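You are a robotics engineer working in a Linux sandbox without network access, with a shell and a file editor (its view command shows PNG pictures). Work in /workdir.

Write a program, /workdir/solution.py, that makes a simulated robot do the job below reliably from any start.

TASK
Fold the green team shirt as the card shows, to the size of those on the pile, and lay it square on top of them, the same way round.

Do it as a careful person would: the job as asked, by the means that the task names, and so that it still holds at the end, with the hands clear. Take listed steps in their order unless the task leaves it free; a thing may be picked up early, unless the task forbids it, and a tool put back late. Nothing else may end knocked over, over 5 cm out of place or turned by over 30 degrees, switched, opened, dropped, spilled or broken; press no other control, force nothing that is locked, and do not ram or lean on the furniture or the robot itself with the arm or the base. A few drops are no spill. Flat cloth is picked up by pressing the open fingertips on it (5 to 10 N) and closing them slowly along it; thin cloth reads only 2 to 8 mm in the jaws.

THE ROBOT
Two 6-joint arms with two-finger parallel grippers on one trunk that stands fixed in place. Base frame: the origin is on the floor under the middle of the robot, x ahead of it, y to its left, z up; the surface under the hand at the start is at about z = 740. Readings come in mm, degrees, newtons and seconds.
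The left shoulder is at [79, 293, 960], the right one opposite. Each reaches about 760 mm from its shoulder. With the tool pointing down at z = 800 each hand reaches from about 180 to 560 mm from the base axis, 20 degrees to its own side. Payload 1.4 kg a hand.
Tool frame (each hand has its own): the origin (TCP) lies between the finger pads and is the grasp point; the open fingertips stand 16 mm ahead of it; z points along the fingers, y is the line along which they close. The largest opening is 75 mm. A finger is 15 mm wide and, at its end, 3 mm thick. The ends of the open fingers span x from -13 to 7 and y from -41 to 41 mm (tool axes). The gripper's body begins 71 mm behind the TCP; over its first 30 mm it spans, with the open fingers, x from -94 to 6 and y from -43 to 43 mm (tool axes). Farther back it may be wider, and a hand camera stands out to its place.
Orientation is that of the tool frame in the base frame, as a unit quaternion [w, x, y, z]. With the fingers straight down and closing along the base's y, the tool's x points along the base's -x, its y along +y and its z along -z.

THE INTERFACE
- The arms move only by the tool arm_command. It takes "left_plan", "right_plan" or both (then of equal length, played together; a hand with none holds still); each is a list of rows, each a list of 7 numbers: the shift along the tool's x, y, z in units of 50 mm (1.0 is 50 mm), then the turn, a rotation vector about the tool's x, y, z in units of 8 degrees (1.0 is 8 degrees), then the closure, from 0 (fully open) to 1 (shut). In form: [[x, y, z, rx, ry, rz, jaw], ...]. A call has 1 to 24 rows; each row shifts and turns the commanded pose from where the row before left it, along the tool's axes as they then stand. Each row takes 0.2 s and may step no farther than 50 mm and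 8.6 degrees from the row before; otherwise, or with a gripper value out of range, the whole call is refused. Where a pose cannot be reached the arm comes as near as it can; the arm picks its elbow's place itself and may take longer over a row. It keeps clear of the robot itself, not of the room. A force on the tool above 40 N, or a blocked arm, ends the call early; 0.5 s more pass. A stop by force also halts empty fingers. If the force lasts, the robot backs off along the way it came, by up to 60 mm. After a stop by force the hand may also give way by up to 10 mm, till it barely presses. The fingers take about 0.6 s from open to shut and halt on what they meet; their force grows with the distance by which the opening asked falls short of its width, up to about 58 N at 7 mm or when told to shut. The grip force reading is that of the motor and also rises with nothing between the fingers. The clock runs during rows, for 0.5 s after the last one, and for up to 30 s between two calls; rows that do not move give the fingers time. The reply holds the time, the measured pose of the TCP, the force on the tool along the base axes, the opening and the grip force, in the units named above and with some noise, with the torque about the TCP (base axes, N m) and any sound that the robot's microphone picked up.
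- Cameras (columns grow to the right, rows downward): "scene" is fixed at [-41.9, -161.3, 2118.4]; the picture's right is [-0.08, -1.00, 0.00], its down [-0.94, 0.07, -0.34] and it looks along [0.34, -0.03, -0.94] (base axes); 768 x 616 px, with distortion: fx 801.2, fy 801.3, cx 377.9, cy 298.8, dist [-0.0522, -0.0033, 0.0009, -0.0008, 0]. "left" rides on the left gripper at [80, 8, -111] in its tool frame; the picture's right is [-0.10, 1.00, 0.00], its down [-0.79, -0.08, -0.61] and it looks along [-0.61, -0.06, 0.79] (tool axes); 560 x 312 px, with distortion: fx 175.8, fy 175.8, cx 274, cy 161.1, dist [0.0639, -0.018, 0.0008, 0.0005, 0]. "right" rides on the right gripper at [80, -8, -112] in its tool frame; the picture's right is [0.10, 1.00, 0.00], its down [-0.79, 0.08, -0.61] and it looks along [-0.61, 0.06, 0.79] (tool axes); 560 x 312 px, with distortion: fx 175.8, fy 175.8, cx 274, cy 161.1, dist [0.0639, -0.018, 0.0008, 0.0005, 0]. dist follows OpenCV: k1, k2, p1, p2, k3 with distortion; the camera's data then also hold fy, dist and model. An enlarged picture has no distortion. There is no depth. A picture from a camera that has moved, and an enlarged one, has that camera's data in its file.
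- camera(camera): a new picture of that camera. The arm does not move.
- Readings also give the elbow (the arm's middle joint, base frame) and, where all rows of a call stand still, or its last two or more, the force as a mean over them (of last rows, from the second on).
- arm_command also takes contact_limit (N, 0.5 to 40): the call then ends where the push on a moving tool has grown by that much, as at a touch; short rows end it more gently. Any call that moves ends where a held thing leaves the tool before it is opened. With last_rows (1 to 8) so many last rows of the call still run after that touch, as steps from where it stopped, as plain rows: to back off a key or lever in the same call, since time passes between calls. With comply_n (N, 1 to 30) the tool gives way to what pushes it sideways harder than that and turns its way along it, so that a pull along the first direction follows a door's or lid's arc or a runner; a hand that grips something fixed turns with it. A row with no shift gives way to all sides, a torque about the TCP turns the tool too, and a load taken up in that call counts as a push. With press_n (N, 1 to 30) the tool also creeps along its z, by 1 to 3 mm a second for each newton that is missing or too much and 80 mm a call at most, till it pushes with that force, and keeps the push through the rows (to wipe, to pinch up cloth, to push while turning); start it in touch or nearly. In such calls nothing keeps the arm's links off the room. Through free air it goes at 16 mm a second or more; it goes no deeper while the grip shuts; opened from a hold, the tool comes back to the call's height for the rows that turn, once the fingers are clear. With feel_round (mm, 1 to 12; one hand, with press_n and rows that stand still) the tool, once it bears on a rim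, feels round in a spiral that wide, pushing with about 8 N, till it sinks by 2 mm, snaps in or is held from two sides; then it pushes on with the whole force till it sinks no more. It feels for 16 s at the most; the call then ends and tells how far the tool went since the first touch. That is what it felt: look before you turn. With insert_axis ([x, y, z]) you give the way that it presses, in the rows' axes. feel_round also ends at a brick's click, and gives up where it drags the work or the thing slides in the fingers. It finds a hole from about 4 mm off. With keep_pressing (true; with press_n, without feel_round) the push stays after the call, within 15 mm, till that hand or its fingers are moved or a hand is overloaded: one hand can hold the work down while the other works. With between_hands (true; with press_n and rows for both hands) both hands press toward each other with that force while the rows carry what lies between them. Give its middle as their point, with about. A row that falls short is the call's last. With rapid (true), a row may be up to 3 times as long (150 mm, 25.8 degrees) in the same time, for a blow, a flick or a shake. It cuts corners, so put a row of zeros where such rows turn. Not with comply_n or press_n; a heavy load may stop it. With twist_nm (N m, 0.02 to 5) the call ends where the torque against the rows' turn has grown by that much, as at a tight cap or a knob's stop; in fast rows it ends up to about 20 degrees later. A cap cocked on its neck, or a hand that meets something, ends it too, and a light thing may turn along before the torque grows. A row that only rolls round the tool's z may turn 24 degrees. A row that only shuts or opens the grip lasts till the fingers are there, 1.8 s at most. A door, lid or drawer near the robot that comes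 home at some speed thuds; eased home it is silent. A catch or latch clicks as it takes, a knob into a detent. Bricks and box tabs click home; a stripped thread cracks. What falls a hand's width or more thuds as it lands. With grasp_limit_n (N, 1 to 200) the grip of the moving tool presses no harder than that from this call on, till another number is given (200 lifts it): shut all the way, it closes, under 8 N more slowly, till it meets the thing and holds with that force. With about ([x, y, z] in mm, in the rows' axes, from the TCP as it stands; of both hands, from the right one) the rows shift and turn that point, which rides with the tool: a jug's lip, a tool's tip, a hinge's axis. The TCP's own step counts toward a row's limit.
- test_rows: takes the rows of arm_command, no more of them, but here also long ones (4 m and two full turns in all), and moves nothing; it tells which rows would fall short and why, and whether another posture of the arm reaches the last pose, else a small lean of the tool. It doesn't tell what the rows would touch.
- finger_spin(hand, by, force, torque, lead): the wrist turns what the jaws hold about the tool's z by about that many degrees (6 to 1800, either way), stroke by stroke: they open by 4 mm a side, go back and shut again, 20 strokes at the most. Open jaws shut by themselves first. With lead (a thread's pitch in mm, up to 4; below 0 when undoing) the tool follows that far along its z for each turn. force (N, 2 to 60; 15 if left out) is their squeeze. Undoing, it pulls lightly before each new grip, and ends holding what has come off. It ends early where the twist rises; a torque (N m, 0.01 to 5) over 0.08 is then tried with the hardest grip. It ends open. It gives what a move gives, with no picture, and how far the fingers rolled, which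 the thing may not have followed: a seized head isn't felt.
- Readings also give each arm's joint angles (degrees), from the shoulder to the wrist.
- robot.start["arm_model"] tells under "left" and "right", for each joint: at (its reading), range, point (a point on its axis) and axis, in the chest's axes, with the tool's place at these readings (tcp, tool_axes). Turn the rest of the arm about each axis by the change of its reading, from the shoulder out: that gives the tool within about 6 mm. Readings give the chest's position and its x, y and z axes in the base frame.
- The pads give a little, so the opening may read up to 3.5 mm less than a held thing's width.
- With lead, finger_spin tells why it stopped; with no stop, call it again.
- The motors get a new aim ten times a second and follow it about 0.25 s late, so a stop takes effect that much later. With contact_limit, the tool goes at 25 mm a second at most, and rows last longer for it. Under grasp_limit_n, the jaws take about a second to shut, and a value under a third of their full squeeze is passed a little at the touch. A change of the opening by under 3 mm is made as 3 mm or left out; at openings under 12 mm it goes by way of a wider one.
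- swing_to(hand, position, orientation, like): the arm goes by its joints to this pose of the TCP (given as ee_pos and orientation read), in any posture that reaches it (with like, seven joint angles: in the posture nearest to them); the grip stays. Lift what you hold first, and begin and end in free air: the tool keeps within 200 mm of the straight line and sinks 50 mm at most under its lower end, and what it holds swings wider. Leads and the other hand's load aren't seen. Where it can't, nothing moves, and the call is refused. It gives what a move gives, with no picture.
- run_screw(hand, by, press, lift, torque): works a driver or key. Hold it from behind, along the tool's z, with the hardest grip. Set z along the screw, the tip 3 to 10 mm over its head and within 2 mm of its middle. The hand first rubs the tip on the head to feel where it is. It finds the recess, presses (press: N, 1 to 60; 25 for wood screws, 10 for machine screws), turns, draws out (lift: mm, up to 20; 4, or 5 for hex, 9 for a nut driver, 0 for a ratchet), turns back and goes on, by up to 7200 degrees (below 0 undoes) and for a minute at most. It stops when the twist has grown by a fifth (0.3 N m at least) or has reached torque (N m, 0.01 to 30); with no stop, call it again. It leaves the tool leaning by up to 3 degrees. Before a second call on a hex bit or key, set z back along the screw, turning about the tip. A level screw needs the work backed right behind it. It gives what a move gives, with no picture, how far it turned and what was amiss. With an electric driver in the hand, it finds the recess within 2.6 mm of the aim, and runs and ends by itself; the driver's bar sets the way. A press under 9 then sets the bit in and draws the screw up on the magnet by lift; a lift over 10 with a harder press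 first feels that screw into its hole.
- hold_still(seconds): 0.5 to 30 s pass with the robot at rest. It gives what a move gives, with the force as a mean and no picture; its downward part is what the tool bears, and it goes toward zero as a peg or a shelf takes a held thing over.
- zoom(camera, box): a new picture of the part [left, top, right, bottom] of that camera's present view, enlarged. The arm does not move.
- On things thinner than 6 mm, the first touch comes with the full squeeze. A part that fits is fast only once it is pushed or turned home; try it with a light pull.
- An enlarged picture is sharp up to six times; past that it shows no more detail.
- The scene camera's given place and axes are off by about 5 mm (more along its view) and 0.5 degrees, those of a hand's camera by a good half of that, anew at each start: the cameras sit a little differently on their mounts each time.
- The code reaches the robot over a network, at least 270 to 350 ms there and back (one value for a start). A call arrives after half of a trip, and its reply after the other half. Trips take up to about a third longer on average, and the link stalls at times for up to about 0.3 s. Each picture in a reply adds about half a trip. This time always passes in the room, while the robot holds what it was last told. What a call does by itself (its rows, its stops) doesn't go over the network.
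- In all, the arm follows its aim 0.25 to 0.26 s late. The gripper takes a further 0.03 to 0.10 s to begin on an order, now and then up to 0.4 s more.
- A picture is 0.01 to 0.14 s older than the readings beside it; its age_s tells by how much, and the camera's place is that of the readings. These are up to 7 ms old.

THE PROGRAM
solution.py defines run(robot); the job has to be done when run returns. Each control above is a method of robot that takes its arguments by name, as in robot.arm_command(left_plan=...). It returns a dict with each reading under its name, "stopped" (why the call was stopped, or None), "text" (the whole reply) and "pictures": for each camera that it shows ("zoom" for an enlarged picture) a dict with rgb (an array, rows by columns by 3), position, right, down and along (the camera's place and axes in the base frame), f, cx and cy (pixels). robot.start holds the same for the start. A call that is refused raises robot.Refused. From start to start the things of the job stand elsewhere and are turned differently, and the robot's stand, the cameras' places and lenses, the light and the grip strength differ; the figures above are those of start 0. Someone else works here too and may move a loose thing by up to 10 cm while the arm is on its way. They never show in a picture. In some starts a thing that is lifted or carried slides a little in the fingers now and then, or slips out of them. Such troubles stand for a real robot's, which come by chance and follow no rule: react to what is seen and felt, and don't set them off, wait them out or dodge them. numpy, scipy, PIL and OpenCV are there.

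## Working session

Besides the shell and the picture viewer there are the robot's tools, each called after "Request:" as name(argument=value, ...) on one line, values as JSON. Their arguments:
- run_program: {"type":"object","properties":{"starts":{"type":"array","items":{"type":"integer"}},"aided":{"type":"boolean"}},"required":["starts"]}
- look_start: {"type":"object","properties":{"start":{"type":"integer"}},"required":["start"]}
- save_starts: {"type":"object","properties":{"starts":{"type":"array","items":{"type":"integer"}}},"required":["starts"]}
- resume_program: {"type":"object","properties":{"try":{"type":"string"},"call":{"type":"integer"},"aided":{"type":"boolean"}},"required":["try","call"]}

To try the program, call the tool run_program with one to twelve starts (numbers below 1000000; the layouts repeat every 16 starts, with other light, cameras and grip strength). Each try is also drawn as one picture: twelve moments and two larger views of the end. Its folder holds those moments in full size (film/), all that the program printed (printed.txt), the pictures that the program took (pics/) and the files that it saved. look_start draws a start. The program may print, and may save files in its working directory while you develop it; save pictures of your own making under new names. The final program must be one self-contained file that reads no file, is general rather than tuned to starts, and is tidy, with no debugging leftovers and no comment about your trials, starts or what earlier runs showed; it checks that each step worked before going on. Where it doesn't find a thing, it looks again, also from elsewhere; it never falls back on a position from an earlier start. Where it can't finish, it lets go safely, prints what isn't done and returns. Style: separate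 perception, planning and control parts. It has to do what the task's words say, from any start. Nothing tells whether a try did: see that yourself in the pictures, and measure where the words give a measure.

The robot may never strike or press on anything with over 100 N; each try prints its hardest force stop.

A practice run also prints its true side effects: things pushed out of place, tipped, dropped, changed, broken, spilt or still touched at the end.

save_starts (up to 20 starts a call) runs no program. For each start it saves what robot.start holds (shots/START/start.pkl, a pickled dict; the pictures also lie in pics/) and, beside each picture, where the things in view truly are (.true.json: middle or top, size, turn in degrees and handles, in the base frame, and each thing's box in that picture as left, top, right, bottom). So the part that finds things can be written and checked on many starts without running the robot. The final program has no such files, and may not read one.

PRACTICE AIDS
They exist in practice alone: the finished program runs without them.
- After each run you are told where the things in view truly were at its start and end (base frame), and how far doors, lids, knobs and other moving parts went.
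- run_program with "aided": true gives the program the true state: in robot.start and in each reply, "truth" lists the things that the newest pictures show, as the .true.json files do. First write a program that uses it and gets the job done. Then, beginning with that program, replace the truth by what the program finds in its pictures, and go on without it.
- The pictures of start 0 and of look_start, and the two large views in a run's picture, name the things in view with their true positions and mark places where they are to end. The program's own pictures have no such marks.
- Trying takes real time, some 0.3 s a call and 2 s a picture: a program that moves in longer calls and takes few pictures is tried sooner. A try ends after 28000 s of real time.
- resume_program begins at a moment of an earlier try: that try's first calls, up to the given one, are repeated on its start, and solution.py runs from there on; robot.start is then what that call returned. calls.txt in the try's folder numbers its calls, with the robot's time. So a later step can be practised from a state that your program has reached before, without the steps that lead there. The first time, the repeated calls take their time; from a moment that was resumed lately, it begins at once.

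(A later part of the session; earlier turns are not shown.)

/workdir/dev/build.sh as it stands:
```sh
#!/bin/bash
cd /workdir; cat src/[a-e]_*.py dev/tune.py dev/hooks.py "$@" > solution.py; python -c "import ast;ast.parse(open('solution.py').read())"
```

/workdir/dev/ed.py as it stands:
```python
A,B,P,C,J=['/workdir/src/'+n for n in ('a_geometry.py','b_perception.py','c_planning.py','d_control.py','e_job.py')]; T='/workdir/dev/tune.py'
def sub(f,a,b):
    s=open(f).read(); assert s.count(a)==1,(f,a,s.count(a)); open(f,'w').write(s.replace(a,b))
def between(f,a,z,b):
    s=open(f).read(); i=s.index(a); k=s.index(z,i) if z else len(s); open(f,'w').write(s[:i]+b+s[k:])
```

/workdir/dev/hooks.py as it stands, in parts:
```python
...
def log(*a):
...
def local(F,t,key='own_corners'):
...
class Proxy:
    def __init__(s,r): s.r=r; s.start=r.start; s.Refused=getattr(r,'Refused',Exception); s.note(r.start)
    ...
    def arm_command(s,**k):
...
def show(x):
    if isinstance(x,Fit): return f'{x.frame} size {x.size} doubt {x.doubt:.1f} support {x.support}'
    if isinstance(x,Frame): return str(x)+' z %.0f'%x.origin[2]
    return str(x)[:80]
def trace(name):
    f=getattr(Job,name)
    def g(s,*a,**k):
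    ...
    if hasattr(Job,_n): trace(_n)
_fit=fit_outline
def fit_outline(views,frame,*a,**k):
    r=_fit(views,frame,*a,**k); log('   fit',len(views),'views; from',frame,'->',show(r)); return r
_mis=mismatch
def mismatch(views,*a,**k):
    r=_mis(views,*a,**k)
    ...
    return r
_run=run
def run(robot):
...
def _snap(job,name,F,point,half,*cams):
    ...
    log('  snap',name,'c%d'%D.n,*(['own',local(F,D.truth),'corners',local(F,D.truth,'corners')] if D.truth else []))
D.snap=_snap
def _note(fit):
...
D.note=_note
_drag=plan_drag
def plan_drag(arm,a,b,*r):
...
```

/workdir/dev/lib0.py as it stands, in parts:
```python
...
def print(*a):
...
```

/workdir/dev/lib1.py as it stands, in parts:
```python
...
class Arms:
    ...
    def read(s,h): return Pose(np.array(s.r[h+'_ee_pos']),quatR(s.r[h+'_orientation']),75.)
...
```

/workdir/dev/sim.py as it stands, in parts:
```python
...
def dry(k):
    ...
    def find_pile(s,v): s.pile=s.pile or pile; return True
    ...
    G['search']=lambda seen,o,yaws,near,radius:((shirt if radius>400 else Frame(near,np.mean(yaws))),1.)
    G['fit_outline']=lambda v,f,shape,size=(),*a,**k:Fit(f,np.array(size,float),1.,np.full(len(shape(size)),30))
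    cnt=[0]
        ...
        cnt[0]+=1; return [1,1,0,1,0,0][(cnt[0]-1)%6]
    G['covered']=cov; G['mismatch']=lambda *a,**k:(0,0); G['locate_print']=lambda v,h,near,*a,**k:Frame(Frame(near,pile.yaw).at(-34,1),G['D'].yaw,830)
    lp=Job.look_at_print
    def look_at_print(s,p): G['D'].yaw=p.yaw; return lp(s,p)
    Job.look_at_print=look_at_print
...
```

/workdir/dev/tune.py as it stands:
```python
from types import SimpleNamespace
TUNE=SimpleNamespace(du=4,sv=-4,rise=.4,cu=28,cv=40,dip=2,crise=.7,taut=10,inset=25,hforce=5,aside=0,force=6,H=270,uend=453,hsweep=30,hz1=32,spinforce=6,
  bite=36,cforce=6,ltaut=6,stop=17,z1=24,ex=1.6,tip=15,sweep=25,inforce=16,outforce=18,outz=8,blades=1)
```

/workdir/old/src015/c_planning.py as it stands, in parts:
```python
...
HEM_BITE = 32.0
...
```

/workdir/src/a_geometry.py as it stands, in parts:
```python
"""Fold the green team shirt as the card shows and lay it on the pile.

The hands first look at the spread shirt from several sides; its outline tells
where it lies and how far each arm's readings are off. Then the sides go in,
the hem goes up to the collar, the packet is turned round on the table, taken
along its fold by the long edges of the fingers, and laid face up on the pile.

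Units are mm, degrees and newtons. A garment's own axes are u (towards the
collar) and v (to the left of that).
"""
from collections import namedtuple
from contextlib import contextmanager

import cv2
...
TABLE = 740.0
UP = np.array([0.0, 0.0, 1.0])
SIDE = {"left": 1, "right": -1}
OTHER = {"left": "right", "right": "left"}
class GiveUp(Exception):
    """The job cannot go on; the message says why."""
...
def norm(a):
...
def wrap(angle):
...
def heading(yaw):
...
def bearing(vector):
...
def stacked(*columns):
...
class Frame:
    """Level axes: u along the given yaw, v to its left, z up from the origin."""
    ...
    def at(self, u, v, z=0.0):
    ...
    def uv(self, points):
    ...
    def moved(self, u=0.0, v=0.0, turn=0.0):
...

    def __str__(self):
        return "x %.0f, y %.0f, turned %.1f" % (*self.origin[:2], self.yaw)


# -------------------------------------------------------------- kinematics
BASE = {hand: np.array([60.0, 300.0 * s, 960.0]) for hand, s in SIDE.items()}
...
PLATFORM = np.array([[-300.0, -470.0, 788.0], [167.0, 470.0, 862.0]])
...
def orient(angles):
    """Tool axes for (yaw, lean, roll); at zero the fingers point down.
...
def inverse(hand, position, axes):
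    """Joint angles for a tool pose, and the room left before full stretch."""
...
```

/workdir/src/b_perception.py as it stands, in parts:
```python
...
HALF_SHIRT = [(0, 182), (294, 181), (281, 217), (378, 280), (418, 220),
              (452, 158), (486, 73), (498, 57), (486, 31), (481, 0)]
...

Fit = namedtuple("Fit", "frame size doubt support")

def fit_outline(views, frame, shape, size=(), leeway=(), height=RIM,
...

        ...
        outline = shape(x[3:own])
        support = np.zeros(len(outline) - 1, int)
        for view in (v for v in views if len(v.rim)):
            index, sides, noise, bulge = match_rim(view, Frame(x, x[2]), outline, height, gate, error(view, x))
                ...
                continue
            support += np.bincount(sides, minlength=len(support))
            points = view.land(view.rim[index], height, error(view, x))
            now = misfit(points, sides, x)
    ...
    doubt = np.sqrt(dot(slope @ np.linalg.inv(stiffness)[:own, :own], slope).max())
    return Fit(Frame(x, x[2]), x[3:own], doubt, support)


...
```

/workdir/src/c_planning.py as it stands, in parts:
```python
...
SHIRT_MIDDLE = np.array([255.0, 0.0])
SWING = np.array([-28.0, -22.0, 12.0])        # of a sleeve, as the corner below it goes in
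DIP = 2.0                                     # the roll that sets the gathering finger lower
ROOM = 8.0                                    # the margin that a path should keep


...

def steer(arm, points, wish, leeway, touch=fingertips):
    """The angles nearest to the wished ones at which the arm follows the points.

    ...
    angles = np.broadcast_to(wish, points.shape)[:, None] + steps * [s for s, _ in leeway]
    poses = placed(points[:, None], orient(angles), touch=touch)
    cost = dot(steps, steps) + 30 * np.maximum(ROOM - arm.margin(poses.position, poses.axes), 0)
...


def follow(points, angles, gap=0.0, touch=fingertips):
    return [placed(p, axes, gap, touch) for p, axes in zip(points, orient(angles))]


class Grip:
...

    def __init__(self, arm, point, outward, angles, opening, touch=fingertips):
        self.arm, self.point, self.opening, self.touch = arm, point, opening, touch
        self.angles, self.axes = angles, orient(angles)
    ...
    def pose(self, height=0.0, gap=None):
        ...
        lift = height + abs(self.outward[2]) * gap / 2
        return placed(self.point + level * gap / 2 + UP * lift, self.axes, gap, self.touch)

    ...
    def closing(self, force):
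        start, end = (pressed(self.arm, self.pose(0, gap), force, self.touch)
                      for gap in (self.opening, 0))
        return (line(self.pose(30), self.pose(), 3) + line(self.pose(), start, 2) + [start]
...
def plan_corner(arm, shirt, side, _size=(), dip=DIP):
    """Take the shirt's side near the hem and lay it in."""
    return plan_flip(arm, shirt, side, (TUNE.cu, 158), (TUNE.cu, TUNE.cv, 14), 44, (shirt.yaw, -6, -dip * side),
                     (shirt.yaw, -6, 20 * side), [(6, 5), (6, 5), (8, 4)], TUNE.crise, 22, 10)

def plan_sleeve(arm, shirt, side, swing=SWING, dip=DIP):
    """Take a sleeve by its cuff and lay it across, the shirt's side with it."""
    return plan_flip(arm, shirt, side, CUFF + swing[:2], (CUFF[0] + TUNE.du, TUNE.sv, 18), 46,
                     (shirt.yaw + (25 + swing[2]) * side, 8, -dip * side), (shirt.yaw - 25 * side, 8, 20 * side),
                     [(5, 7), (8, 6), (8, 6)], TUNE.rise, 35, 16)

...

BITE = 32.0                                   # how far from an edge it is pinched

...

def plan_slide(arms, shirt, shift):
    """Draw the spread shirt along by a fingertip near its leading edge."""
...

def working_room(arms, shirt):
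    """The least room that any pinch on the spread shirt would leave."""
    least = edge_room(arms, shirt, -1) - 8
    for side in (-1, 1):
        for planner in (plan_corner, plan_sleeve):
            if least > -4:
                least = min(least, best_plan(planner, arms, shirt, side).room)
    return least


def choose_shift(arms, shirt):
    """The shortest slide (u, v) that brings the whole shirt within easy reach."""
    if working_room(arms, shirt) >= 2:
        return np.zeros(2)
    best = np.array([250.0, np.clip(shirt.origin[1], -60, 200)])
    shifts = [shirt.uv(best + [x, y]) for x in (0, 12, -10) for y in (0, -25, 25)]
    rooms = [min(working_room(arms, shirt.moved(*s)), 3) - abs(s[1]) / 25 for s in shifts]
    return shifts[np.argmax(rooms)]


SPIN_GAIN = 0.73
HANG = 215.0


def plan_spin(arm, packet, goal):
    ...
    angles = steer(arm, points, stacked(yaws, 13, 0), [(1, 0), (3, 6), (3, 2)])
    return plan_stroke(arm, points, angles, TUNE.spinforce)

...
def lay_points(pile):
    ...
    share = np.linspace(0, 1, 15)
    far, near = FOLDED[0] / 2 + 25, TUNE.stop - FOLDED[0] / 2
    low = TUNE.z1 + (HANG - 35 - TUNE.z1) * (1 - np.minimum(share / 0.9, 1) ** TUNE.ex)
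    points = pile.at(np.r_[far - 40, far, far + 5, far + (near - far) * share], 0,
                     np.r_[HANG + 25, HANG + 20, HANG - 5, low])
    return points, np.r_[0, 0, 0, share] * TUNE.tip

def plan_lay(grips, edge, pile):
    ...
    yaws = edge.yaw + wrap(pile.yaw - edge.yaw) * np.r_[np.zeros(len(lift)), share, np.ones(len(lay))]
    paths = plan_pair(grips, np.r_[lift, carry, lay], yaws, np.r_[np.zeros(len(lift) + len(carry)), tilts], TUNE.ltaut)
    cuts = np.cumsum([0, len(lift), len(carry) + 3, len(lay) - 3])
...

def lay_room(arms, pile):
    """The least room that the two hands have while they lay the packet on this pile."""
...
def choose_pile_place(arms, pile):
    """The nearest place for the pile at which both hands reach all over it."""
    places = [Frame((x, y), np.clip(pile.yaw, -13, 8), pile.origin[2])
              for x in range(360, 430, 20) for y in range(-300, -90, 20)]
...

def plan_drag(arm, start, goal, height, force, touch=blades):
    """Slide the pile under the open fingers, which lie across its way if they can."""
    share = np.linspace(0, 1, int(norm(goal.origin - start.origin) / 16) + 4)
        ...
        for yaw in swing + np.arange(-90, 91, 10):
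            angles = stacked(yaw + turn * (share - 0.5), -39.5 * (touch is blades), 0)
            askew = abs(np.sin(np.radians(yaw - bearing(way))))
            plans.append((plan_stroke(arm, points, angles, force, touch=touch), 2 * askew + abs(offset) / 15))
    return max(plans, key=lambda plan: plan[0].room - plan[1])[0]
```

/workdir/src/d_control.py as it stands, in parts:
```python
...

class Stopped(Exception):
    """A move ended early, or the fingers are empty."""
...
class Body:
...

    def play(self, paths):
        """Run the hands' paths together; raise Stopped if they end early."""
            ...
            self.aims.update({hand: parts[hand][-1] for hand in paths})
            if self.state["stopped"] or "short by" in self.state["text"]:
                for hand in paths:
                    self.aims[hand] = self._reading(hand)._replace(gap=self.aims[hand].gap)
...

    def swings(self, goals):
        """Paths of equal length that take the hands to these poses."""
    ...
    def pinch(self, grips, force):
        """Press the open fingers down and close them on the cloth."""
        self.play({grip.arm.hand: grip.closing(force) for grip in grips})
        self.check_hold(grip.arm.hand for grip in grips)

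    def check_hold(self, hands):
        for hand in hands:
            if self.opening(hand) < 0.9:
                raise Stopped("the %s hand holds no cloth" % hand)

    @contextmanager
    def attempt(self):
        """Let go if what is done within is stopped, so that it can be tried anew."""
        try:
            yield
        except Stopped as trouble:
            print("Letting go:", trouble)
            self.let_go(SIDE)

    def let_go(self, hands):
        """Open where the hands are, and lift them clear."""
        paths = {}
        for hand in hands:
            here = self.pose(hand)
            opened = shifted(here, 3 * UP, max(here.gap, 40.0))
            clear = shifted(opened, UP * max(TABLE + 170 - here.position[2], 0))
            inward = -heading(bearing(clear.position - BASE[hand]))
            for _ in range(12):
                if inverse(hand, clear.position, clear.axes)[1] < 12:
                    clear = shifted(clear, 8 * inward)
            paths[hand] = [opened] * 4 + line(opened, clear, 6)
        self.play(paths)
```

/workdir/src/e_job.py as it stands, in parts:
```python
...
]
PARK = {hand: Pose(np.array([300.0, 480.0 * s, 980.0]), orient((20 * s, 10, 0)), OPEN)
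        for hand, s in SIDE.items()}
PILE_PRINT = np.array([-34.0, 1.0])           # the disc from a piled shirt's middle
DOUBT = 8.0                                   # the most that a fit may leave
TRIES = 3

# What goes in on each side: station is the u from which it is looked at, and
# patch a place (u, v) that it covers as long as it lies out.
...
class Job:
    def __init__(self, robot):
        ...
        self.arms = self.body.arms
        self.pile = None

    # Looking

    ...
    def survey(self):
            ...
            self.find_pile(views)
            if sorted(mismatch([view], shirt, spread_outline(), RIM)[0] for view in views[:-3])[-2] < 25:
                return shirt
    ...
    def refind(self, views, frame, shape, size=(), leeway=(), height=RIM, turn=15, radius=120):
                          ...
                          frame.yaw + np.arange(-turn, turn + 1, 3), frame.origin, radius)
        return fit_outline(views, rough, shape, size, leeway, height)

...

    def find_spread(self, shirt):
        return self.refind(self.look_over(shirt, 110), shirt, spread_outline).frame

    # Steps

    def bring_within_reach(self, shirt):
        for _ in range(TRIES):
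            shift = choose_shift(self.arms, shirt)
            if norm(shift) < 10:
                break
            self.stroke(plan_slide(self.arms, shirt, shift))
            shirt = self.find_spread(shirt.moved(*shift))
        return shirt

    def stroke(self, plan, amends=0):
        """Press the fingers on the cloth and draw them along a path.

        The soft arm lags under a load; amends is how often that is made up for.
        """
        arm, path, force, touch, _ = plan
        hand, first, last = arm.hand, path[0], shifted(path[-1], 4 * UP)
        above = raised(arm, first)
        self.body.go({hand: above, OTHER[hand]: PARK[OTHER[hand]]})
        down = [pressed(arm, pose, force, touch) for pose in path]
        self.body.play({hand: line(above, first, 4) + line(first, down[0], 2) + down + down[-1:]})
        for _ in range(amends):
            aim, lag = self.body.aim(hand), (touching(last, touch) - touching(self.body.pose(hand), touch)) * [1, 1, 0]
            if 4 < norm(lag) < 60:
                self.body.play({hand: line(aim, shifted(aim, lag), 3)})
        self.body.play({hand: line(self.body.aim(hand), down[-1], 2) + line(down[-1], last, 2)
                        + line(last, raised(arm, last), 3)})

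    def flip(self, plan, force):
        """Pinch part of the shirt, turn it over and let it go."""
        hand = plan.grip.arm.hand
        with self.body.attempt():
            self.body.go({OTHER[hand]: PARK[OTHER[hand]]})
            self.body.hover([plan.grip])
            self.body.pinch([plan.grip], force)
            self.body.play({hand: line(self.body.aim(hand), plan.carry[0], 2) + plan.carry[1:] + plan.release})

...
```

```bash
cd /workdir; mkdir -p old/src018 && cp src/* dev/hooks.py dev/tune.py old/src018/; cat > /tmp/e.py <<'E'
exec(open('/workdir/dev/ed.py').read())
between(A,'"""Fold the green','from collections','''"""Fold the green team shirt as the card shows and lay it on the pile.

The hands first look at the spread shirt from several sides; its outline tells
where it lies and how far each arm's readings are off. Then the sides and the
sleeves go in, and the hem goes up to the collar. The packet is turned round on
the table, taken by its fold and laid face up on the pile. A pile that both
hands cannot reach is slid nearer for that, and slid back afterwards.

Units are mm, degrees and newtons. A garment's own axes are u (towards the
collar) and v (to the left of that).
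"""
import re
''')
sub(A,'''
    def __str__(self):
        return "x %.0f, y %.0f, turned %.1f" % (*self.origin[:2], self.yaw)
''','')
sub(B,'"frame size doubt support"','"frame size doubt"')
sub(B,'''        support = np.zeros(len(outline) - 1, int)
''','')
sub(B,'''            support += np.bincount(sides, minlength=len(support))
''','')
sub(B,'x[3:own], doubt, support)','x[3:own], doubt)')
between(B,'def mismatch(',None,'''def bare_area(view, frame, outline, slack=12):
    """The area in cm2 well within an outline in which a view shows bare table."""
    low, high = outline.min(0) - slack, outline.max(0) + slack
    u, v = np.mgrid[low[0]:high[0]:4, low[1]:high[1]:4]
    inside = np.zeros(u.shape, np.uint8)
    cv2.fillPoly(inside, [np.round((outline - low)[:, ::-1] * 4).astype(np.int32)], 1, shift=4)
    inside = cv2.erode(inside, np.ones((slack // 2 + 1,) * 2, np.uint8)) > 0
    table = view.from_above(view.table.astype(np.float32), frame.at(u, v, RIM - TABLE))
    return 0.16 * (inside & (table > 0.5)).sum()
''')
# planning
sub(P,'''SWING = np.array([-28.0, -22.0, 12.0])        # of a sleeve, as the corner below it goes in
DIP = 2.0                                     # the roll that sets the gathering finger lower
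ROOM = 8.0                                    # the margin that a path should keep
''','''CORNER = (28.0, 158.0)                        # where a side is pinched (u, v)
CORNER_IN = (28.0, 20.0, 14.0)                # and where that pinch is let go (u, v, z)
CUFF_IN = (363.0, -8.0, 18.0)
SWING = np.array([-29.0, -30.0, 13.0])        # of a sleeve, as the corner below it goes in
DIP = 2.0                                     # the roll that sets the gathering finger lower
ROOM = 8.0                                    # the margin that a path should keep
''')
sub(P,'''(TUNE.cu, 158), (TUNE.cu, TUNE.cv, 14), 44, (shirt.yaw, -6, -dip * side),
                     (shirt.yaw, -6, 20 * side), [(6, 5), (6, 5), (8, 4)], TUNE.crise, 22, 10)''','''CORNER, CORNER_IN, opening=44,
                     first=(shirt.yaw, -6, -dip * side), last=(shirt.yaw, -6, 20 * side),
                     leeway=[(6, 5), (6, 5), (8, 4)], rise=0.7, sweep=22, rows=10)''')
sub(P,'''(CUFF[0] + TUNE.du, TUNE.sv, 18), 46,
                     (shirt.yaw + (25 + swing[2]) * side, 8, -dip * side), (shirt.yaw - 25 * side, 8, 20 * side),
                     [(5, 7), (8, 6), (8, 6)], TUNE.rise, 35, 16)''','''CUFF_IN, opening=46,
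                     first=(shirt.yaw + (25 + swing[2]) * side, 8, -dip * side),
                     last=(shirt.yaw - 25 * side, 8, 20 * side),
                     leeway=[(5, 7), (8, 6), (8, 6)], rise=0.4, sweep=35, rows=16)''')
between(P,'BITE = 32.0','def plan_slide','''HEM_BITE, FOLD_BITE = 32.0, 36.0              # how far from these edges they are pinched
INSET = 25.0                                  # and how far from their ends
NARROW_HEM = 170.0


def plan_edge_grips(arms, edge, outward, width, lean):
    """Pinches near both ends of an edge, the hands leaning apart to clear one another.

    The edge's u points away from the robot; outward is 1 if that is off the
    cloth, as at the packet's fold, and -1 at the hem.
    """
    grips, bite = {}, FOLD_BITE if outward > 0 else HEM_BITE
    for hand, side in SIDE.items():
        point = edge.at(-outward * bite, side * (width / 2 - INSET))
        hardest = point + 24 * outward * edge.u + 50 * (outward > 0) * UP
        angles, = steer(arms[hand], hardest, (edge.yaw - 90 * side, lean, 0), [(1, 0), (1, 0), (3, 8)])
        grips[hand] = Grip(arms[hand], point, outward * edge.u, angles, bite + 16)
    return grips


def edge_room(arms, edge, outward, width=FOLDED[1]):
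    """The room for those pinches, less for hands that have to roll."""
    grips = plan_edge_grips(arms, edge, outward, width, 26).values()
    return min(room(g.arm, g.approach()[1:] + [g.pose()]) - abs(g.angles[2]) / 2 for g in grips)


def plan_pair(grips, middles, yaws, tilts=0.0, taut=10.0):
    """Carry both pinches along a path of their midpoint, the edge taut between.

    A tilt swings the fingers away from the robot.
    """
    lifted = np.clip((np.maximum.accumulate(middles[:, 2]) - TABLE) / 60, 0, 1)
    half = norm(grips["left"].point - grips["right"].point) / 2 + taut * lifted
    yaws, paths = np.broadcast_to(yaws, half.shape), {}
    for hand, grip in grips.items():
        side = SIDE[hand]
        points = middles + side * half[:, None] * heading(yaws + 90)
        wish = stacked(yaws - 90 * side, grip.angles[1], side * tilts)
        paths[hand] = follow(points, steer(grip.arm, points, wish, [(1, 0), (1, 0), (4, 12)]))
    return paths


def pair_room(grips, paths):
    return min(room(grips[hand].arm, path) for hand, path in paths.items())


HEM_TOP = np.array([265.0, 270.0])            # the x and the height to which the hem rises
COLLAR_TIP = 498.0
HEM_END = np.array([453.0, 32.0])             # the u and the height at which it is let go


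def hem_top(strip):
    return (HEM_TOP[0] - strip.origin[0]) / strip.u[0]


def plan_hem_lift(grips, strip):
    """Raise the hem, which draws the collar within reach; also tell where that goes."""
    middles = np.linspace(strip.at(HEM_BITE, 0, 8), strip.at(hem_top(strip), 0, HEM_TOP[1]), 12)
    return plan_pair(grips, middles, strip.yaw), strip.moved(hem_top(strip) + 71 - HEM_TOP[1])


def plan_hem_fold(grips, strip, drawn):
    """Swing the raised hem down on the collar, where that now lies, and let go."""
    end, aside = strip.uv(drawn.at(HEM_END[0] - HEM_BITE, 0))
    fold = strip.uv(drawn.at(COLLAR_TIP - FOLDED[0] + 10, 0))[0]
    top, hang = hem_top(strip), FOLDED[0] - HEM_BITE - 10
    angle = np.linspace(0, np.pi / 2, 13)
    u = np.r_[top, (top + fold) / 2, fold + (end - fold) * np.sin(angle), end + 45]
    z = np.r_[HEM_TOP[1], (HEM_TOP[1] + hang) / 2, HEM_END[1] + (hang - HEM_END[1]) * np.cos(angle), HEM_END[1]]
    paths = plan_pair(grips, strip.at(u, np.linspace(0, aside, len(u)), z), strip.yaw)
    release = {}
    for hand, (*_, last, swept) in paths.items():
        opened, swept = shifted(last, 15 * strip.u, 30.0), shifted(swept, gap=30.0)
        release[hand] = (line(last, opened, 2) + [opened] + line(opened, swept, 3)
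                         + line(swept, shifted(swept, 50 * UP - 30 * strip.u), 2))
    return {hand: path[:-1] for hand, path in paths.items()}, release


''')
between(P,'def working_room','SPIN_GAIN','''def working_room(arms, shirt):
    """The least room that any pinch on the spread shirt would leave."""
    nearest = shirt.at(0, np.array([-1, 1]) * HALF_SHIRT[0][1])[:, 0].min()
    least = min(edge_room(arms, shirt.moved(-10), -1, NARROW_HEM) - 4, nearest - PLATFORM[1, 0] - 55)
    for side in (-1, 1):
        for planner in (plan_corner, plan_sleeve):
            if least > -4:
                least = min(least, best_plan(planner, arms, shirt, side).room)
    return least


def choose_shift(arms, shirt):
    """The shortest slide (u, v) that brings the whole shirt within easy reach."""
    if working_room(arms, shirt) >= 2:
        return np.zeros(2)
    best = np.array([min(250 + 2 * abs(shirt.yaw), 272), np.clip(shirt.origin[1], -60, 200)])
    shifts = [shirt.uv(best + [x, y]) for x in (0, 12, -10) for y in (0, -25, 25)]
    rooms = [min(working_room(arms, shirt.moved(*s)), 3) - abs(s[1]) / 25 for s in shifts]
    return shifts[np.argmax(rooms)]


''')
sub(P,'''SPIN_GAIN = 0.73
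HANG = 215.0
''','''SPIN_GAIN = 0.73                              # the share of the hand's turn that the packet follows
HANG = 215.0                                  # how far it hangs below the fingers
LAY_END = np.array([17.0, 24.0])              # where they stop: within the pile's edge, and above it
''')
sub(P,'angles, TUNE.spinforce)','angles, 6)')
sub(P,'TUNE.stop - FOLDED[0] / 2','LAY_END[0] - FOLDED[0] / 2')
sub(P,'TUNE.z1 + (HANG - 35 - TUNE.z1) * (1 - np.minimum(share / 0.9, 1) ** TUNE.ex)','LAY_END[1] + (HANG - 35 - LAY_END[1]) * (1 - np.minimum(share / 0.9, 1) ** 1.6)')
sub(P,'* TUNE.tip','* 15')
between(P,'''    paths = plan_pair(grips, np.r_[lift, carry, lay]''','def lay_room','''    return plan_pair(grips, np.r_[lift, carry, lay], yaws, np.r_[np.zeros(len(lift) + len(carry)), tilts], taut=6)


''')
sub(P,'''def plan_drag(arm, start, goal, height, force, touch=blades):
    """Slide the pile under the open fingers, which lie across its way if they can."""''','''def plan_drag(arm, start, goal, height, force):
    """Slide the pile under the open fingers, laid flat and across its way if they can be."""''')
sub(P,'-39.5 * (touch is blades), 0)','BLADE_LEAN, 0)')
sub(P,'force, touch=touch), 2 * askew','force, touch=blades), 2 * askew')
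sub(P,'''DIP = 2.0    ''','''BLADE_LEAN = -39.5                            # lays the fingers' long edges level
DIP = 2.0    ''')
sub(P,'''    def __init__(self, arm, point, outward, angles, opening, touch=fingertips):
        self.arm, self.point, self.opening, self.touch = arm, point, opening, touch''','''    def __init__(self, arm, point, outward, angles, opening):
        self.arm, self.point, self.opening = arm, point, opening''')
sub(P,'self.axes, gap, self.touch)','self.axes, gap)')
sub(P,'''(pressed(self.arm, self.pose(0, gap), force, self.touch)
                      for gap in (self.opening, 0))''','''(pressed(self.arm, self.pose(0, gap), force) for gap in (self.opening, 0))''')
sub(P,'def steer(arm, points, wish, leeway, touch=fingertips):','def steer(arm, points, wish, leeway):')
sub(P,'orient(angles), touch=touch)','orient(angles))')
# control
sub(C,'''            if self.state["stopped"] or "short by" in self.state["text"]:
''','''            shortfall = max(map(float, re.findall(r"short by ([\\d.]+) mm", self.state["text"])), default=0)
            if self.state["stopped"] or shortfall > 25:
''')
E
python /tmp/e.py; grep -n -B3 -A6 STOP runs/015_start194/log.txt | cut -c1-200; grep -n -B2 -A4 STOP runs/01[34]*/log.txt | cut -c1-220
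```

```text
107-  snap half c98 own [[127,-1,-50],[112,-98,1],[152,-36,2],[119,-105,33],[168,-92,-49]] top 135 corners [[-7,-66,113],[136,-149,-40],[195,-25,-12],[107,54,26],[168,-92,-49]] top 135
108-  c99 t=178.2 rt=1586 right n=9 room=8 at=[ 315. -500.  839.] [-78. -39.  28.] err=[ 1.8  1.6 -0.1] F=[-0.7, 4.6, 1.1] op=25.3
109-  snap laid c101 own [[127,-1,-31],[53,-106,7],[81,-50,31],[27,-119,17],[111,-137,-53]] top 44 corners [[26,45,19],[-124,-84,7],[114,-170,-44],[141,3,-16],[111,-137,-53]] top 44
110:   STOP None ['right hand out of reach, approached as far as the arm can: row 8 (row 8: joint 4 at its end (1 is at the shoulder); short by 13.0 mm and 0.0 degrees)']
111-  c102 t=181.5 rt=1639 right n=9 room=-7 at=[ 310. -501.  893.] [-78. -39.  27.] err=[0. 0. 0.] F=[0.2, -0.9, -0.8] op=25.3
112:   STOP None ['right hand out of reach, approached as far as the arm can: row 6 (row 6: joint 4 at its end (1 is at the shoulder); short by 4.0 mm and 0.0 degrees)']
113-  c103 t=183.6 rt=1658 left n=10 room=21 at=[303. 479. 984.] [20. 10.  0.] err=[0. 0. 0.] F=[-1.4, 0.6, -0.1] op=74.7
114-  c103 t=183.6 rt=1658 right n=10 room=-3 at=[ 310. -499.  898.] [-78. -39.  27.] err=[0. 0. 0.] F=[0.6, -1.6, 0.5] op=40.4
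115-Traceback (most recent call last):
116-  File "solution.py", line 1288, in run
117-    job.do()
118-    ~~~~~~^^
runs/014_start185/log.txt-53-  c52 t=78.5 rt=517 right n=14 room=40 at=[296. 114. 765.] [78. 33.  1.] err=[ 7.3 29.  29.4] F=[-1.5, -1.2, 7.2] op=3.8
runs/014_start185/log.txt-54-take_hem c45-52 cpu 0.1 -> {'left': <<run_path>.Grip object at 0x7f6094af3070>, 'right': <<run_path>.Grip o
runs/014_start185/log.txt:55:   STOP None ['left hand out of reach, approached as far as the arm can: row 10 (row 10: joint 4, 6 at its end (1 is at the shoulder); short by 8.0 mm and 1.0 degrees)']
runs/014_start185/log.txt-56-  c53 t=81.3 rt=580 left n=12 room=-7 at=[293. 297. 970.] [-102.   32.    2.] err=[0. 0. 0.] F=[1.2, -0.4, -1.0] op=2.7
runs/014_start185/log.txt-57-  c53 t=81.3 rt=580 right n=12 room=28 at=[254. 109. 973.] [78. 32.  0.] err=[0. 0. 0.] F=[-2.8, -4.2, -3.7] op=3.8
runs/014_start185/log.txt-58-  c54 t=84.2 rt=632 left n=10 room=-0 at=[293. 298. 971.] [-102.   32.    3.] err=[ 0.6  0.6 -2.1] F=[0.3, 0.3, -0.9] op=39.9
runs/014_start185/log.txt-59-  c54 t=84.2 rt=632 right n=10 room=33 at=[254. 108. 977.] [78. 32.  0.] err=[-0.1 -0.9  0.9] F=[-0.1, -0.1, -0.8] op=39.7
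```

```bash
cd /workdir; cp solution.py old/solution018.py; cat > solution.py <<'E'
import numpy as np
def run(robot):
    def c(rows,**k):
        r=robot.arm_command(left_plan=rows,**k); print(len(rows),r['left_ee_pos'],r['left_orientation'],r['stopped'],[l[:230] for l in r['text'].split('\n') if 'short' in l])
    print(robot.start['left_ee_pos'])
    Z=[0]*7
    c([[-.8,0,0,0,0,0,0]]*8)           # 320 out: beyond reach
    c([Z])
    c([[.8,0,0,0,0,0,0]]*8)
    c([[-.8,0,0,0,0,0,0]]*8+[[.8,0,0,0,0,0,0]]*8)
    c([Z])
E
```

```text
(no output)
```

Request:
run_program(starts=[0], aided=true)

```text
start 0: the program ran to its end; ended at 10 s after 5 calls; force stops 0; side effects: none; picture: runs/019_start0/film.png
truly, at the start (base frame, mm): green team shirt middle [499.0, 65.0, 742.0], its own corners (two of the hem, then the upper outer ends) [[241.0, -119.0, 742.0], [238.0, 246.0, 743.0], [624.0, 341.0, 743.0], [628.0, -208.0, 743.0]], the middle of its top edge [723.0, 67.0, 742.0], 100% lying open; folded team shirt middle [334.0, -324.0, 792.0], turned -103.0 degrees; folded team shirt middle [335.0, -340.0, 771.0], turned -101.0 degrees; folded team shirt middle [342.0, -333.0, 750.0], turned -104.0 degrees
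truly, at the end (base frame, mm): green team shirt middle [499.0, 65.0, 742.0], its own corners (two of the hem, then the upper outer ends) [[241.0, -119.0, 742.0], [238.0, 246.0, 743.0], [624.0, 341.0, 743.0], [628.0, -208.0, 743.0]], the middle of its top edge [723.0, 67.0, 742.0], 100% lying open; folded team shirt middle [334.0, -324.0, 792.0], turned -103.0 degrees; folded team shirt middle [335.0, -340.0, 771.0], turned -101.0 degrees; folded team shirt middle [342.0, -333.0, 750.0], turned -104.0 degrees
[349.7, 185.5, 952.2]
8 [462.3, 185.2, 953.4] [0.007, -0.001, 1.0, 0.001] None ['left hand out of reach, approached as far as the arm can: row 3 (row 3: joint 4 at its end (1 is at the shoulder); short by 9.0 mm and 0.0 degrees)']
1 [463.3, 185.4, 953.8] [0.008, -0.001, 1.0, 0.001] None []
8 [144.3, 184.8, 945.7] [0.003, 0.0, 1.0, -0.003] None []
16 [142.2, 183.2, 951.7] [0.003, 0.0, 1.0, -0.003] None []
1 [141.8, 183.6, 951.4] [0.002, 0.0, 1.0, -0.003] None []
```

```bash
cd /workdir; cat > /tmp/e.py <<'E'
exec(open('/workdir/dev/ed.py').read())
between(C,'    def play(self','    def swings','''    def _steps(self, goals):
        """Lead each hand through its motor poses in steps that fit in a row."""
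        steps = {hand: [self.aims[hand]] for hand in goals}
        for k in range(max(map(len, goals.values()))):
            ends = {hand: path[min(k, len(path) - 1)] for hand, path in goals.items()}
            rows = max(rows_between(steps[hand][-1], ends[hand]) for hand in goals)
            for hand in goals:
                steps[hand] += line(steps[hand][-1], ends[hand], rows)
        return {hand: path[1:] for hand, path in steps.items()}

    def play(self, paths):
        """Run the hands' paths together; raise Stopped if they end early.

        A few poses that are barely out of reach are passed over.
        """
        goals = {hand: [self._motor(hand, pose) for pose in path] for hand, path in paths.items()}
        missed = 0.0
        while any(goals.values()):
            steps = self._steps(goals)
            total = max(map(len, steps.values()))
            count = int(np.ceil(total / np.ceil(total / MOST_ROWS)))
            self.state = self.robot.arm_command(
                **{hand + "_plan": plan_rows(self.aims[hand], steps[hand][:count]) for hand in paths})
            short = {}
            for hand, row, distance in SHORTFALL.findall(self.state["text"]):
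                short[hand], count = float(distance), min(count, int(row))
            for hand in paths:
                self.aims[hand] = steps[hand][count - 1]
                if self.state["stopped"] or hand in short:
                    self.aims[hand] = self._reading(hand)._replace(gap=self.aims[hand].gap)
            missed += sum(distance + 5 for distance in short.values())
            if self.state["stopped"] or missed > 80:
                raise Stopped(self.state["stopped"] or "a pose was out of reach")
            goals = {hand: steps[hand][count:] for hand in paths}

''')
sub(C,'''class Stopped(Exception):''','''MOST_ROWS = 24
SHORTFALL = re.compile(r"(left|right) hand out of reach.*?row (\\d+).*?short by ([\\d.]+) mm")


class Stopped(Exception):''')
sub(C,'''        self.play({grip.arm.hand: grip.closing(force) for grip in grips})
        self.check_hold(grip.arm.hand for grip in grips)

    def check_hold(self, hands):
        for hand in hands:
            if self.opening(hand) < 0.9:
                raise Stopped("the %s hand holds no cloth" % hand)
''','''        self.play({grip.arm.hand: grip.closing(force) for grip in grips})
        for grip in grips:
            if self.opening(grip.arm.hand) < 0.9:
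                raise Stopped("the %s hand holds no cloth" % grip.arm.hand)

    def stroke(self, plan, amends=0):
        """Press the fingers on the cloth and draw them along a path.

        The soft arm lags under a load; amends is how often that is made up for.
        """
        arm, path, force, touch, _ = plan
        hand, first, last = arm.hand, path[0], shifted(path[-1], 4 * UP)
        above = raised(arm, first)
        self.go({hand: above, OTHER[hand]: PARK[OTHER[hand]]})
        down = [pressed(arm, pose, force, touch) for pose in path]
        self.play({hand: line(above, first, 4) + line(first, down[0], 2) + down + down[-1:]})
        for _ in range(amends):
            lag = (touching(last, touch) - touching(self.pose(hand), touch)) * [1, 1, 0]
            if 4 < norm(lag) < 60:
                self.play({hand: line(self.aim(hand), shifted(self.aim(hand), lag), 3)})
        self.play({hand: line(self.aim(hand), down[-1], 2) + line(down[-1], last, 2)
                   + line(last, raised(arm, last), 3)})

    def flip(self, plan, force):
        """Pinch part of the shirt, turn it over and let it go."""
        hand = plan.grip.arm.hand
        self.go({OTHER[hand]: PARK[OTHER[hand]]})
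        self.hover([plan.grip])
        self.pinch([plan.grip], force)
        self.play({hand: line(self.aim(hand), plan.carry[0], 2) + plan.carry[1:] + plan.release})

    def take_edge(self, edge, outward, width, force):
        """Pinch an edge near both its ends, leaning no more than the arms need."""
        for lean in (19, 22, 25, 28, 32):
            grips = plan_edge_grips(self.arms, edge, outward, width, lean)
            if outward > 0 and any(grip.angles[2] for grip in grips.values()):
                continue
            if self.reaches({hand: [shifted(pose, -8 * SIDE[hand] * edge.v)
                                    for pose in (g.pose(70), g.pose(30), g.pose(), g.pose(8, 0))]
                             for hand, g in grips.items()}):
                break
        self.hover(grips.values())
        self.pinch(grips.values(), force)
        return grips
''')
between(C,'            self.let_go(SIDE)',None,'''            self.let_go()

    def let_go(self):
        """Open the hands where they are, and lift them clear as far as they go."""
        for hand in SIDE:
            here = self.pose(hand)
            with suppress(Stopped, self.robot.Refused):
                self.play({hand: [shifted(here, 3 * UP, max(here.gap, 40.0))] * 4})
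        for hand in SIDE:
            opened = self.aim(hand)
            clear = shifted(opened, UP * max(TABLE + 170 - opened.position[2], 0))
            inward = -heading(bearing(clear.position - BASE[hand]))
            for _ in range(12):
                if inverse(hand, clear.position, clear.axes)[1] < 12:
                    clear = shifted(clear, 8 * inward)
            with suppress(Stopped, self.robot.Refused):
                self.play({hand: line(opened, clear, 6)})
''')
sub(A,'import contextmanager','import contextmanager, suppress')
sub(C,'''MOST_ROWS = 24
''','''PARK = {hand: Pose(np.array([300.0, 480.0 * s, 980.0]), orient((20 * s, 10, 0)), OPEN)
        for hand, s in SIDE.items()}
MOST_ROWS = 24
''')
between(J,'PARK = {hand','PILE_PRINT','')
sub(J,'''TRIES = 3
''','''TRIES = 3
LAID_PRINT = np.array([17.0, 0.0])            # how the print of a loose fold lies from a piled one's
''')
sub(J,'''mismatch([view], shirt, spread_outline(), RIM)[0] for view''','''bare_area(view, shirt, spread_outline()) for view''')
between(J,'    def find_spread',None,'''    def find_spread(self, shirt):
        for attempt in range(TRIES):
            fit = self.refind(self.look_over(shirt, 110 + 60 * attempt), shirt, spread_outline)
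            if fit.doubt < DOUBT:
                return fit.frame
        return self.survey()

    def find_strip(self, shirt):
        """The shirt with its sides in, seen from above and from beside the hem."""
        for attempt in range(TRIES):
            views = self.look_from({hand: (shirt.at(130 + 30 * attempt, 140 * s, 215), (shirt.yaw - 25 * s, -5, 0))
                                    for hand, s in SIDE.items()})
            views += self.look_from({hand: (shirt.at(70, 135 * s, 140), (shirt.yaw - 90 * s, 22, 0))
                                     for hand, s in SIDE.items()}, scene=False)
            strip = self.refind(self.without_pile(views), shirt, strip_outline, STRIP, (30, 30, 30), TABLE + 9)
            if strip.doubt < DOUBT:
                return strip
            shirt = strip.frame
        raise GiveUp("I lost sight of the shirt with its sides in")

    def find_packet(self, guess, size, turn):
        """The folded shirt on the table, turned by no more than that from a guess."""
        for attempt in range(TRIES):
            x, y, _ = guess.origin
            spots = {hand: (np.array([x - 40, y + 135 * s, TABLE + 190 + 25 * attempt]), (-55 * s, 0, 0))
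                     for hand, s in SIDE.items()}
            packet = self.refind(self.without_pile(self.look_from(spots)), guess, packet_outline,
                                 size, (15, 15), TABLE + 13, turn)
            if packet.doubt < DOUBT:
                return packet
            guess = packet.frame
        raise GiveUp("I lost sight of the folded shirt")

    def look_at_print(self, pile, higher):
        """Views of the top of the pile from close by, with both hands if they reach."""
        spots = {hand: (pile.at(-25, 105 * s, 150 + higher), (pile.yaw - 90 * s, 18, 0))
                 for hand, s in SIDE.items()}
        if norm(spots["left"][0] - BASE["left"]) < 620:
            return self.look_from(spots)
        views = []
        self.body.go({"left": PARK["left"]})
        for u, v, z, yaw in ((-40, 70, 170, -35), (-20, -30, 150, 25)):
            point = pile.at(u, v, z + higher)
            point[0] = max(point[0], 300)
            wish = (bearing(point - BASE["right"]) + yaw, -20, 0)
            views += self.look_from({"right": (point, wish)}, scene=not views)
        return views

    def check_pile(self):
        if not any(self.find_pile(self.look_at_print(self.pile, 25 * attempt)) for attempt in range(TRIES)):
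            raise GiveUp("I lost sight of the pile")

    def find_laid(self, pile):
        """The frame of the shirt that lies on the pile, from its print."""
        for attempt in range(TRIES):
            mark = locate_print(self.look_at_print(pile, 25 * attempt), pile.origin[2] + 25, pile.origin, 180, 6)
            if mark:
                return mark.moved(*-PILE_PRINT - LAID_PRINT)
        raise GiveUp("no chest print shows on top of the pile")

    # Steps

    def bring_within_reach(self, shirt):
        for _ in range(TRIES):
            shift = choose_shift(self.arms, shirt)
            if norm(shift) < 10:
                break
            with self.body.attempt():
                self.body.stroke(plan_slide(self.arms, shirt, shift))
            shirt = self.find_spread(shirt.moved(*shift))
        return shirt

    def fold_in(self, shirt, part):
        """Turn a part of the shirt in on both sides, looking again after each."""
        tried = dict.fromkeys((1, -1), 0)
        for attempt in range(3 + TRIES):
            views = self.look_over(shirt, part.station + 10 * attempt)
            out = [s for s in (1, -1) if covered(views, shirt, np.multiply(part.patch, [1, s]), (35, 25 * s)) > 0.3]
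            if not out:
                return shirt
            side = out[0]
            fit = fit_outline(views, shirt, lambda size: part.outline(side, size), part.size, part.leeway,
                              gates=(25, 20, 14, 9, 6, 4, 4))
            if fit.doubt < DOUBT:
                shirt, firmer = fit.frame, min(tried[side], 2)
                plan = best_plan(part.planner, self.arms, shirt, side, fit.size, DIP + 3 * firmer)
                with self.body.attempt():
                    self.body.flip(plan, 6 + 2 * firmer)
                tried[side] += 1
        raise GiveUp("the %s did not go in" % part.name)

    def take_hem(self, shirt):
        """Pinch the hem of the strip, first sliding it away if it lies too near."""
        for attempt in range(1 + TRIES):
            strip = self.find_strip(shirt)
            shirt, width = strip.frame, strip.size[0]
            with self.body.attempt():
                if attempt < 2 and edge_room(self.arms, shirt, -1, width) < -2:
                    shirt = shirt.moved(35)
                    self.body.stroke(plan_slide(self.arms, strip.frame, np.array([35.0, 0.0])))
                else:
                    return strip, self.body.take_edge(shirt, -1, width, 5 + attempt)
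        raise GiveUp("I could not take hold of the hem")

    def fold_hem(self, shirt):
        strip, grips = self.take_hem(shirt)
        lift, drawn = plan_hem_lift(grips, strip.frame)
        self.body.play(lift)
        seen = fit_outline(self.look("scene", *SIDE), drawn, lambda _: collar_outline(strip.size),
                           height=TABLE + 5, gates=(35, 25, 18, 12, 8, 6))
        drawn = seen.frame if seen.doubt < 2 * DOUBT else drawn
        for paths in plan_hem_fold(grips, strip.frame, drawn):
            self.body.play(paths)
        packet = self.find_packet(drawn.moved(COLLAR_TIP - FOLDED[0] / 2), FOLDED[:2], 9)
        if abs(packet.size - FOLDED[:2]).max() > TOLERANCE:
            self.faults.append("the folded shirt measures %.0f by %.0f mm" % tuple(packet.size))
        return packet

    def turn_packet(self, packet, place):
        """Turn the packet round on the table, out of the way of the pile's place."""
        goal = choose_turning_place(place)
        for _ in range(TRIES):
            left, right = (plan_spin(arm, packet.frame, goal) for arm in self.arms.values())
            self.body.stroke(left if left.room > min(right.room, ROOM - 3) - 1 else right)
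            packet = self.find_packet(goal, packet.size, 36)
            if (abs(wrap(packet.frame.yaw - goal.yaw)) < 25 and clearance(packet.frame, place) > 30
                    and edge_room(self.arms, fold_edge(packet), 1) > 0):
                return packet
        raise GiveUp("the packet did not turn round")

    def fetch_pile(self, place):
        """Slide the pile to where both hands reach it."""
        for _ in range(TRIES):
            if lay_room(self.arms, self.pile) >= 3:
                return
            with self.body.attempt():
                self.body.stroke(plan_drag(self.arms["right"], self.pile, place, 0, 16), amends=2)
                self.pile = place
            self.check_pile()
        if lay_room(self.arms, self.pile) < 0:
            raise GiveUp("the pile did not come within reach")

    def take_fold(self, packet):
        for attempt in range(TRIES):
            packet = self.find_packet(packet.frame, packet.size, 15)
            edge = fold_edge(packet)
            with self.body.attempt():
                return edge, self.body.take_edge(edge, 1, packet.size[1], 6 + 2 * attempt)
        raise GiveUp("I could not take hold of the folded shirt")

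    def lay_on_pile(self, packet):
        edge, grips = self.take_fold(packet)
        onward = -self.pile.u
        self.body.play({hand: line(self.body.aim(hand), path[0], 2) + path[1:] + path[-1:] * 2
                        + letting_go(path[-1], onward, 25, -15 * onward)
                        for hand, path in plan_lay(grips, edge, self.pile).items()})
        self.laid = self.find_laid(self.pile)
        offset, skew = abs(self.pile.uv(self.laid.origin)).max(), abs(wrap(self.laid.yaw - self.pile.yaw))
        if offset > TOLERANCE or skew > 10:
            self.faults.append("the shirt lies %.0f mm and %.0f degrees off the pile" % (offset, skew))

    def return_pile(self, home):
        """Slide the pile back, going by the print of whichever shirt is on top."""
        for attempt in range(1 + TRIES):
            distance, turn = norm(home.uv(self.pile.origin)), abs(wrap(home.yaw - self.pile.yaw))
            if distance < 15 + 5 * attempt and turn < 15:
                return
            if attempt == TRIES:
                raise GiveUp("the pile stands %.0f mm from its place" % distance)
            with self.body.attempt():
                self.body.stroke(plan_drag(self.arms["right"], self.pile, home, 8 * bool(self.laid), 18), amends=2)
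            if self.laid:
                offset, skew = self.laid.uv(self.pile.origin), wrap(self.pile.yaw - self.laid.yaw)
                self.laid = self.find_laid(home)
                self.pile = Frame(self.laid.at(*offset), self.laid.yaw + skew, home.origin[2])
            else:
                self.pile = home
                self.check_pile()

    @contextmanager
    def stage(self):
        """Note what keeps the steps within from their end, and let go."""
        try:
            yield
        except (GiveUp, Stopped, self.body.robot.Refused) as trouble:
            self.faults.append(str(trouble))
            self.body.let_go()

    def do(self):
        home = None
        with self.stage():
            shirt = self.bring_within_reach(self.survey())
            for part in PARTS:
                shirt = self.fold_in(shirt, part)
            packet = self.fold_hem(shirt)
            place = choose_pile_place(self.arms, self.pile)
            packet = self.turn_packet(packet, place)
            self.check_pile()
            home = self.pile
            self.fetch_pile(place)
            self.lay_on_pile(packet)
        with self.stage():
            if home:
                self.return_pile(home)
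            self.body.go(PARK)


def run(robot):
    job = Job(robot)
    job.do()
    for fault in job.faults:
        print("Not done:", fault)
    if not job.faults:
        print("The shirt lies folded on the pile.")
''')
sub(J,'''        self.pile = None

    # Looking''','''        self.pile = None                      # the frame of its top, without the green shirt
        self.laid = None                      # the frame of that shirt, once it lies there
        self.faults = []

    # Looking''')
sub(J,'''TRIES = 3
''','''TOLERANCE = 25.0
STRIP = (180.0, 210.0, 200.0)                 # the likely widths with the sides in
TRIES = 3
''')
sub(J,'''        return fit_outline(views, rough, shape, size, leeway, height)''','''        return fit_outline(views, rough, shape, size, leeway, height, gates=(25, 20, 14, 9, 6, 5, 4))''')
sub(P,'''    places = [Frame((x, y), np.clip''','''    if lay_room(arms, pile) >= 4:
        return pile
    places = [Frame((x, y), np.clip''')
E
python /tmp/e.py
cat > dev/tune.py <<'E'
from types import SimpleNamespace
Frame.__str__=lambda s:"x %.0f, y %.0f, turned %.1f" % (*s.origin[:2], s.yaw)
E
python - <<'E'
exec(open('/workdir/dev/ed.py').read()); H='/workdir/dev/hooks.py'
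sub(H," support {x.support}'","'")
between(H,"def trace(name)","_fit=fit_outline",'''def trace(name,K):
    f=getattr(K,name)
    def g(s,*a,**k):
        if K is Job: D.job=s
        n0=D.n; t0=time.process_time(); r=f(s,*a,**k); log(f'{name} c{n0}-{D.n} cpu {time.process_time()-t0:.1f} ->',show(r)); j=D.job; b=j.body
        if name in ('check_pile',): log('    pile',j.pile and show(j.pile),'| true',D.pile,D.stack)
        if D.truth and isinstance(r,(Fit,Frame)):
            F=r.frame if isinstance(r,Fit) else r
            if name in('find_laid',): log('    print at',j.pile.uv(F.origin),round(wrap(F.yaw-j.pile.yaw),1),'true',local(D.pile,D.truth,'corners'),local(D.pile,D.truth),D.stack)
            else: log('    true own',local(F,D.truth),'corners',local(F,D.truth,'corners'))
        if name=='survey':
            log('    errors',*[c.error for c in b.cameras.values()])
        pickle.dump(dict(n=D.n,aims={h:tuple(v) for h,v in b.aims.items()},errors={h:c.error for h,c in b.cameras.items()},
            mounts={h:(b.cameras[h].offset,b.cameras[h].axes) for h in SIDE},pile=j.pile and (j.pile.origin,j.pile.yaw)),open('state.pkl','wb'))
        if name=='find_laid' and not hasattr(D,'seen'): D.seen=1; _snap(j,'seen',j.pile,j.pile.at(0,0,20),170)
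        if name=='do' and j.pile: _snap(j,'end',j.pile,j.pile.at(0,0,0),170)
        if name=='fold_hem': _snap(j,'hem free',r.frame,r.frame.at(0,0,0),170)
        return r
    setattr(K,name,g)
for _n in 'do survey find_spread fold_in find_strip fold_hem find_packet check_pile find_laid'.split(): trace(_n,Job)
for _n in 'flip take_edge stroke'.split(): trace(_n,Body)
_cov=covered
def covered(*a):
    r=_cov(*a); log('   cover %.2f'%r); return r
''')
between(H,"_mis=mismatch","_run=run","")
between(H,"D.snap=_snap","_drag=plan_drag","")
sub(H,"'->',show(r)); return r\n_run","'->',show(r),'true',D.truth and local(r.frame,D.truth)); return r\n_run")
sub('/workdir/dev/sim.py',"1.,np.full(len(shape(size)),30))","1.)")
sub('/workdir/dev/sim.py',"G['mismatch']=lambda *a,**k:(0,0)","G['bare_area']=lambda *a,**k:0")
sub('/workdir/dev/sim.py',"def look_at_print(s,p): G['D'].yaw=p.yaw; return lp(s,p)","def look_at_print(s,p,h): G['D'].yaw=p.yaw; return lp(s,p,h)")
sub('/workdir/dev/sim.py',"Frame(near,pile.yaw).at(-34,1)","Frame(near,G['D'].yaw).at(-17,1)")
E
cat > dev/x2.py <<'E'
PLAN={0:(28,20,-8),1:(28,12,-8),2:(28,28,-8),3:(40,20,-8),4:(28,20,-8),5:(28,12,-14),6:(28,20,-14),7:(20,20,-8),
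8:(40,12,-8),9:(28,20,-8),10:(28,28,-14),11:(20,28,-8),12:(28,20,-2),13:(28,20,-8),14:(20,12,-8),15:(28,20,-8)}
_v=PLAN[START%16]; CORNER=(_v[0],158.); CORNER_IN=(_v[0],_v[1],14.); CUFF_IN=(363.,_v[2],18.); log('VARIANT',_v)
E
dev/build.sh dev/x2.py; time python dev/sim.py 0 1 2 3 4 5 6 7 8 9 10 11 12 14 15 2>&1 | sort | uniq -c; grep -E '====|!!|room=-|Error' /tmp/dry/log.txt | cut -c1-150
```

```text
     15 The shirt lies folded on the pile.
==== start 0
==== start 1
==== start 2
==== start 3
==== start 4
  c31 t=0.0 rt=1 left n=7 room=-1 at=[722.  65. 829.] [-21.  61.  -0.] err=[-0.  0.  0.] F=[-0.1, 0.9, 0.5] op=3
==== start 5
==== start 6
==== start 7
==== start 8
==== start 9
==== start 10
==== start 11
==== start 12
==== start 14
==== start 15
real	0m39.007s
user	0m37.839s
sys	0m1.258s
```

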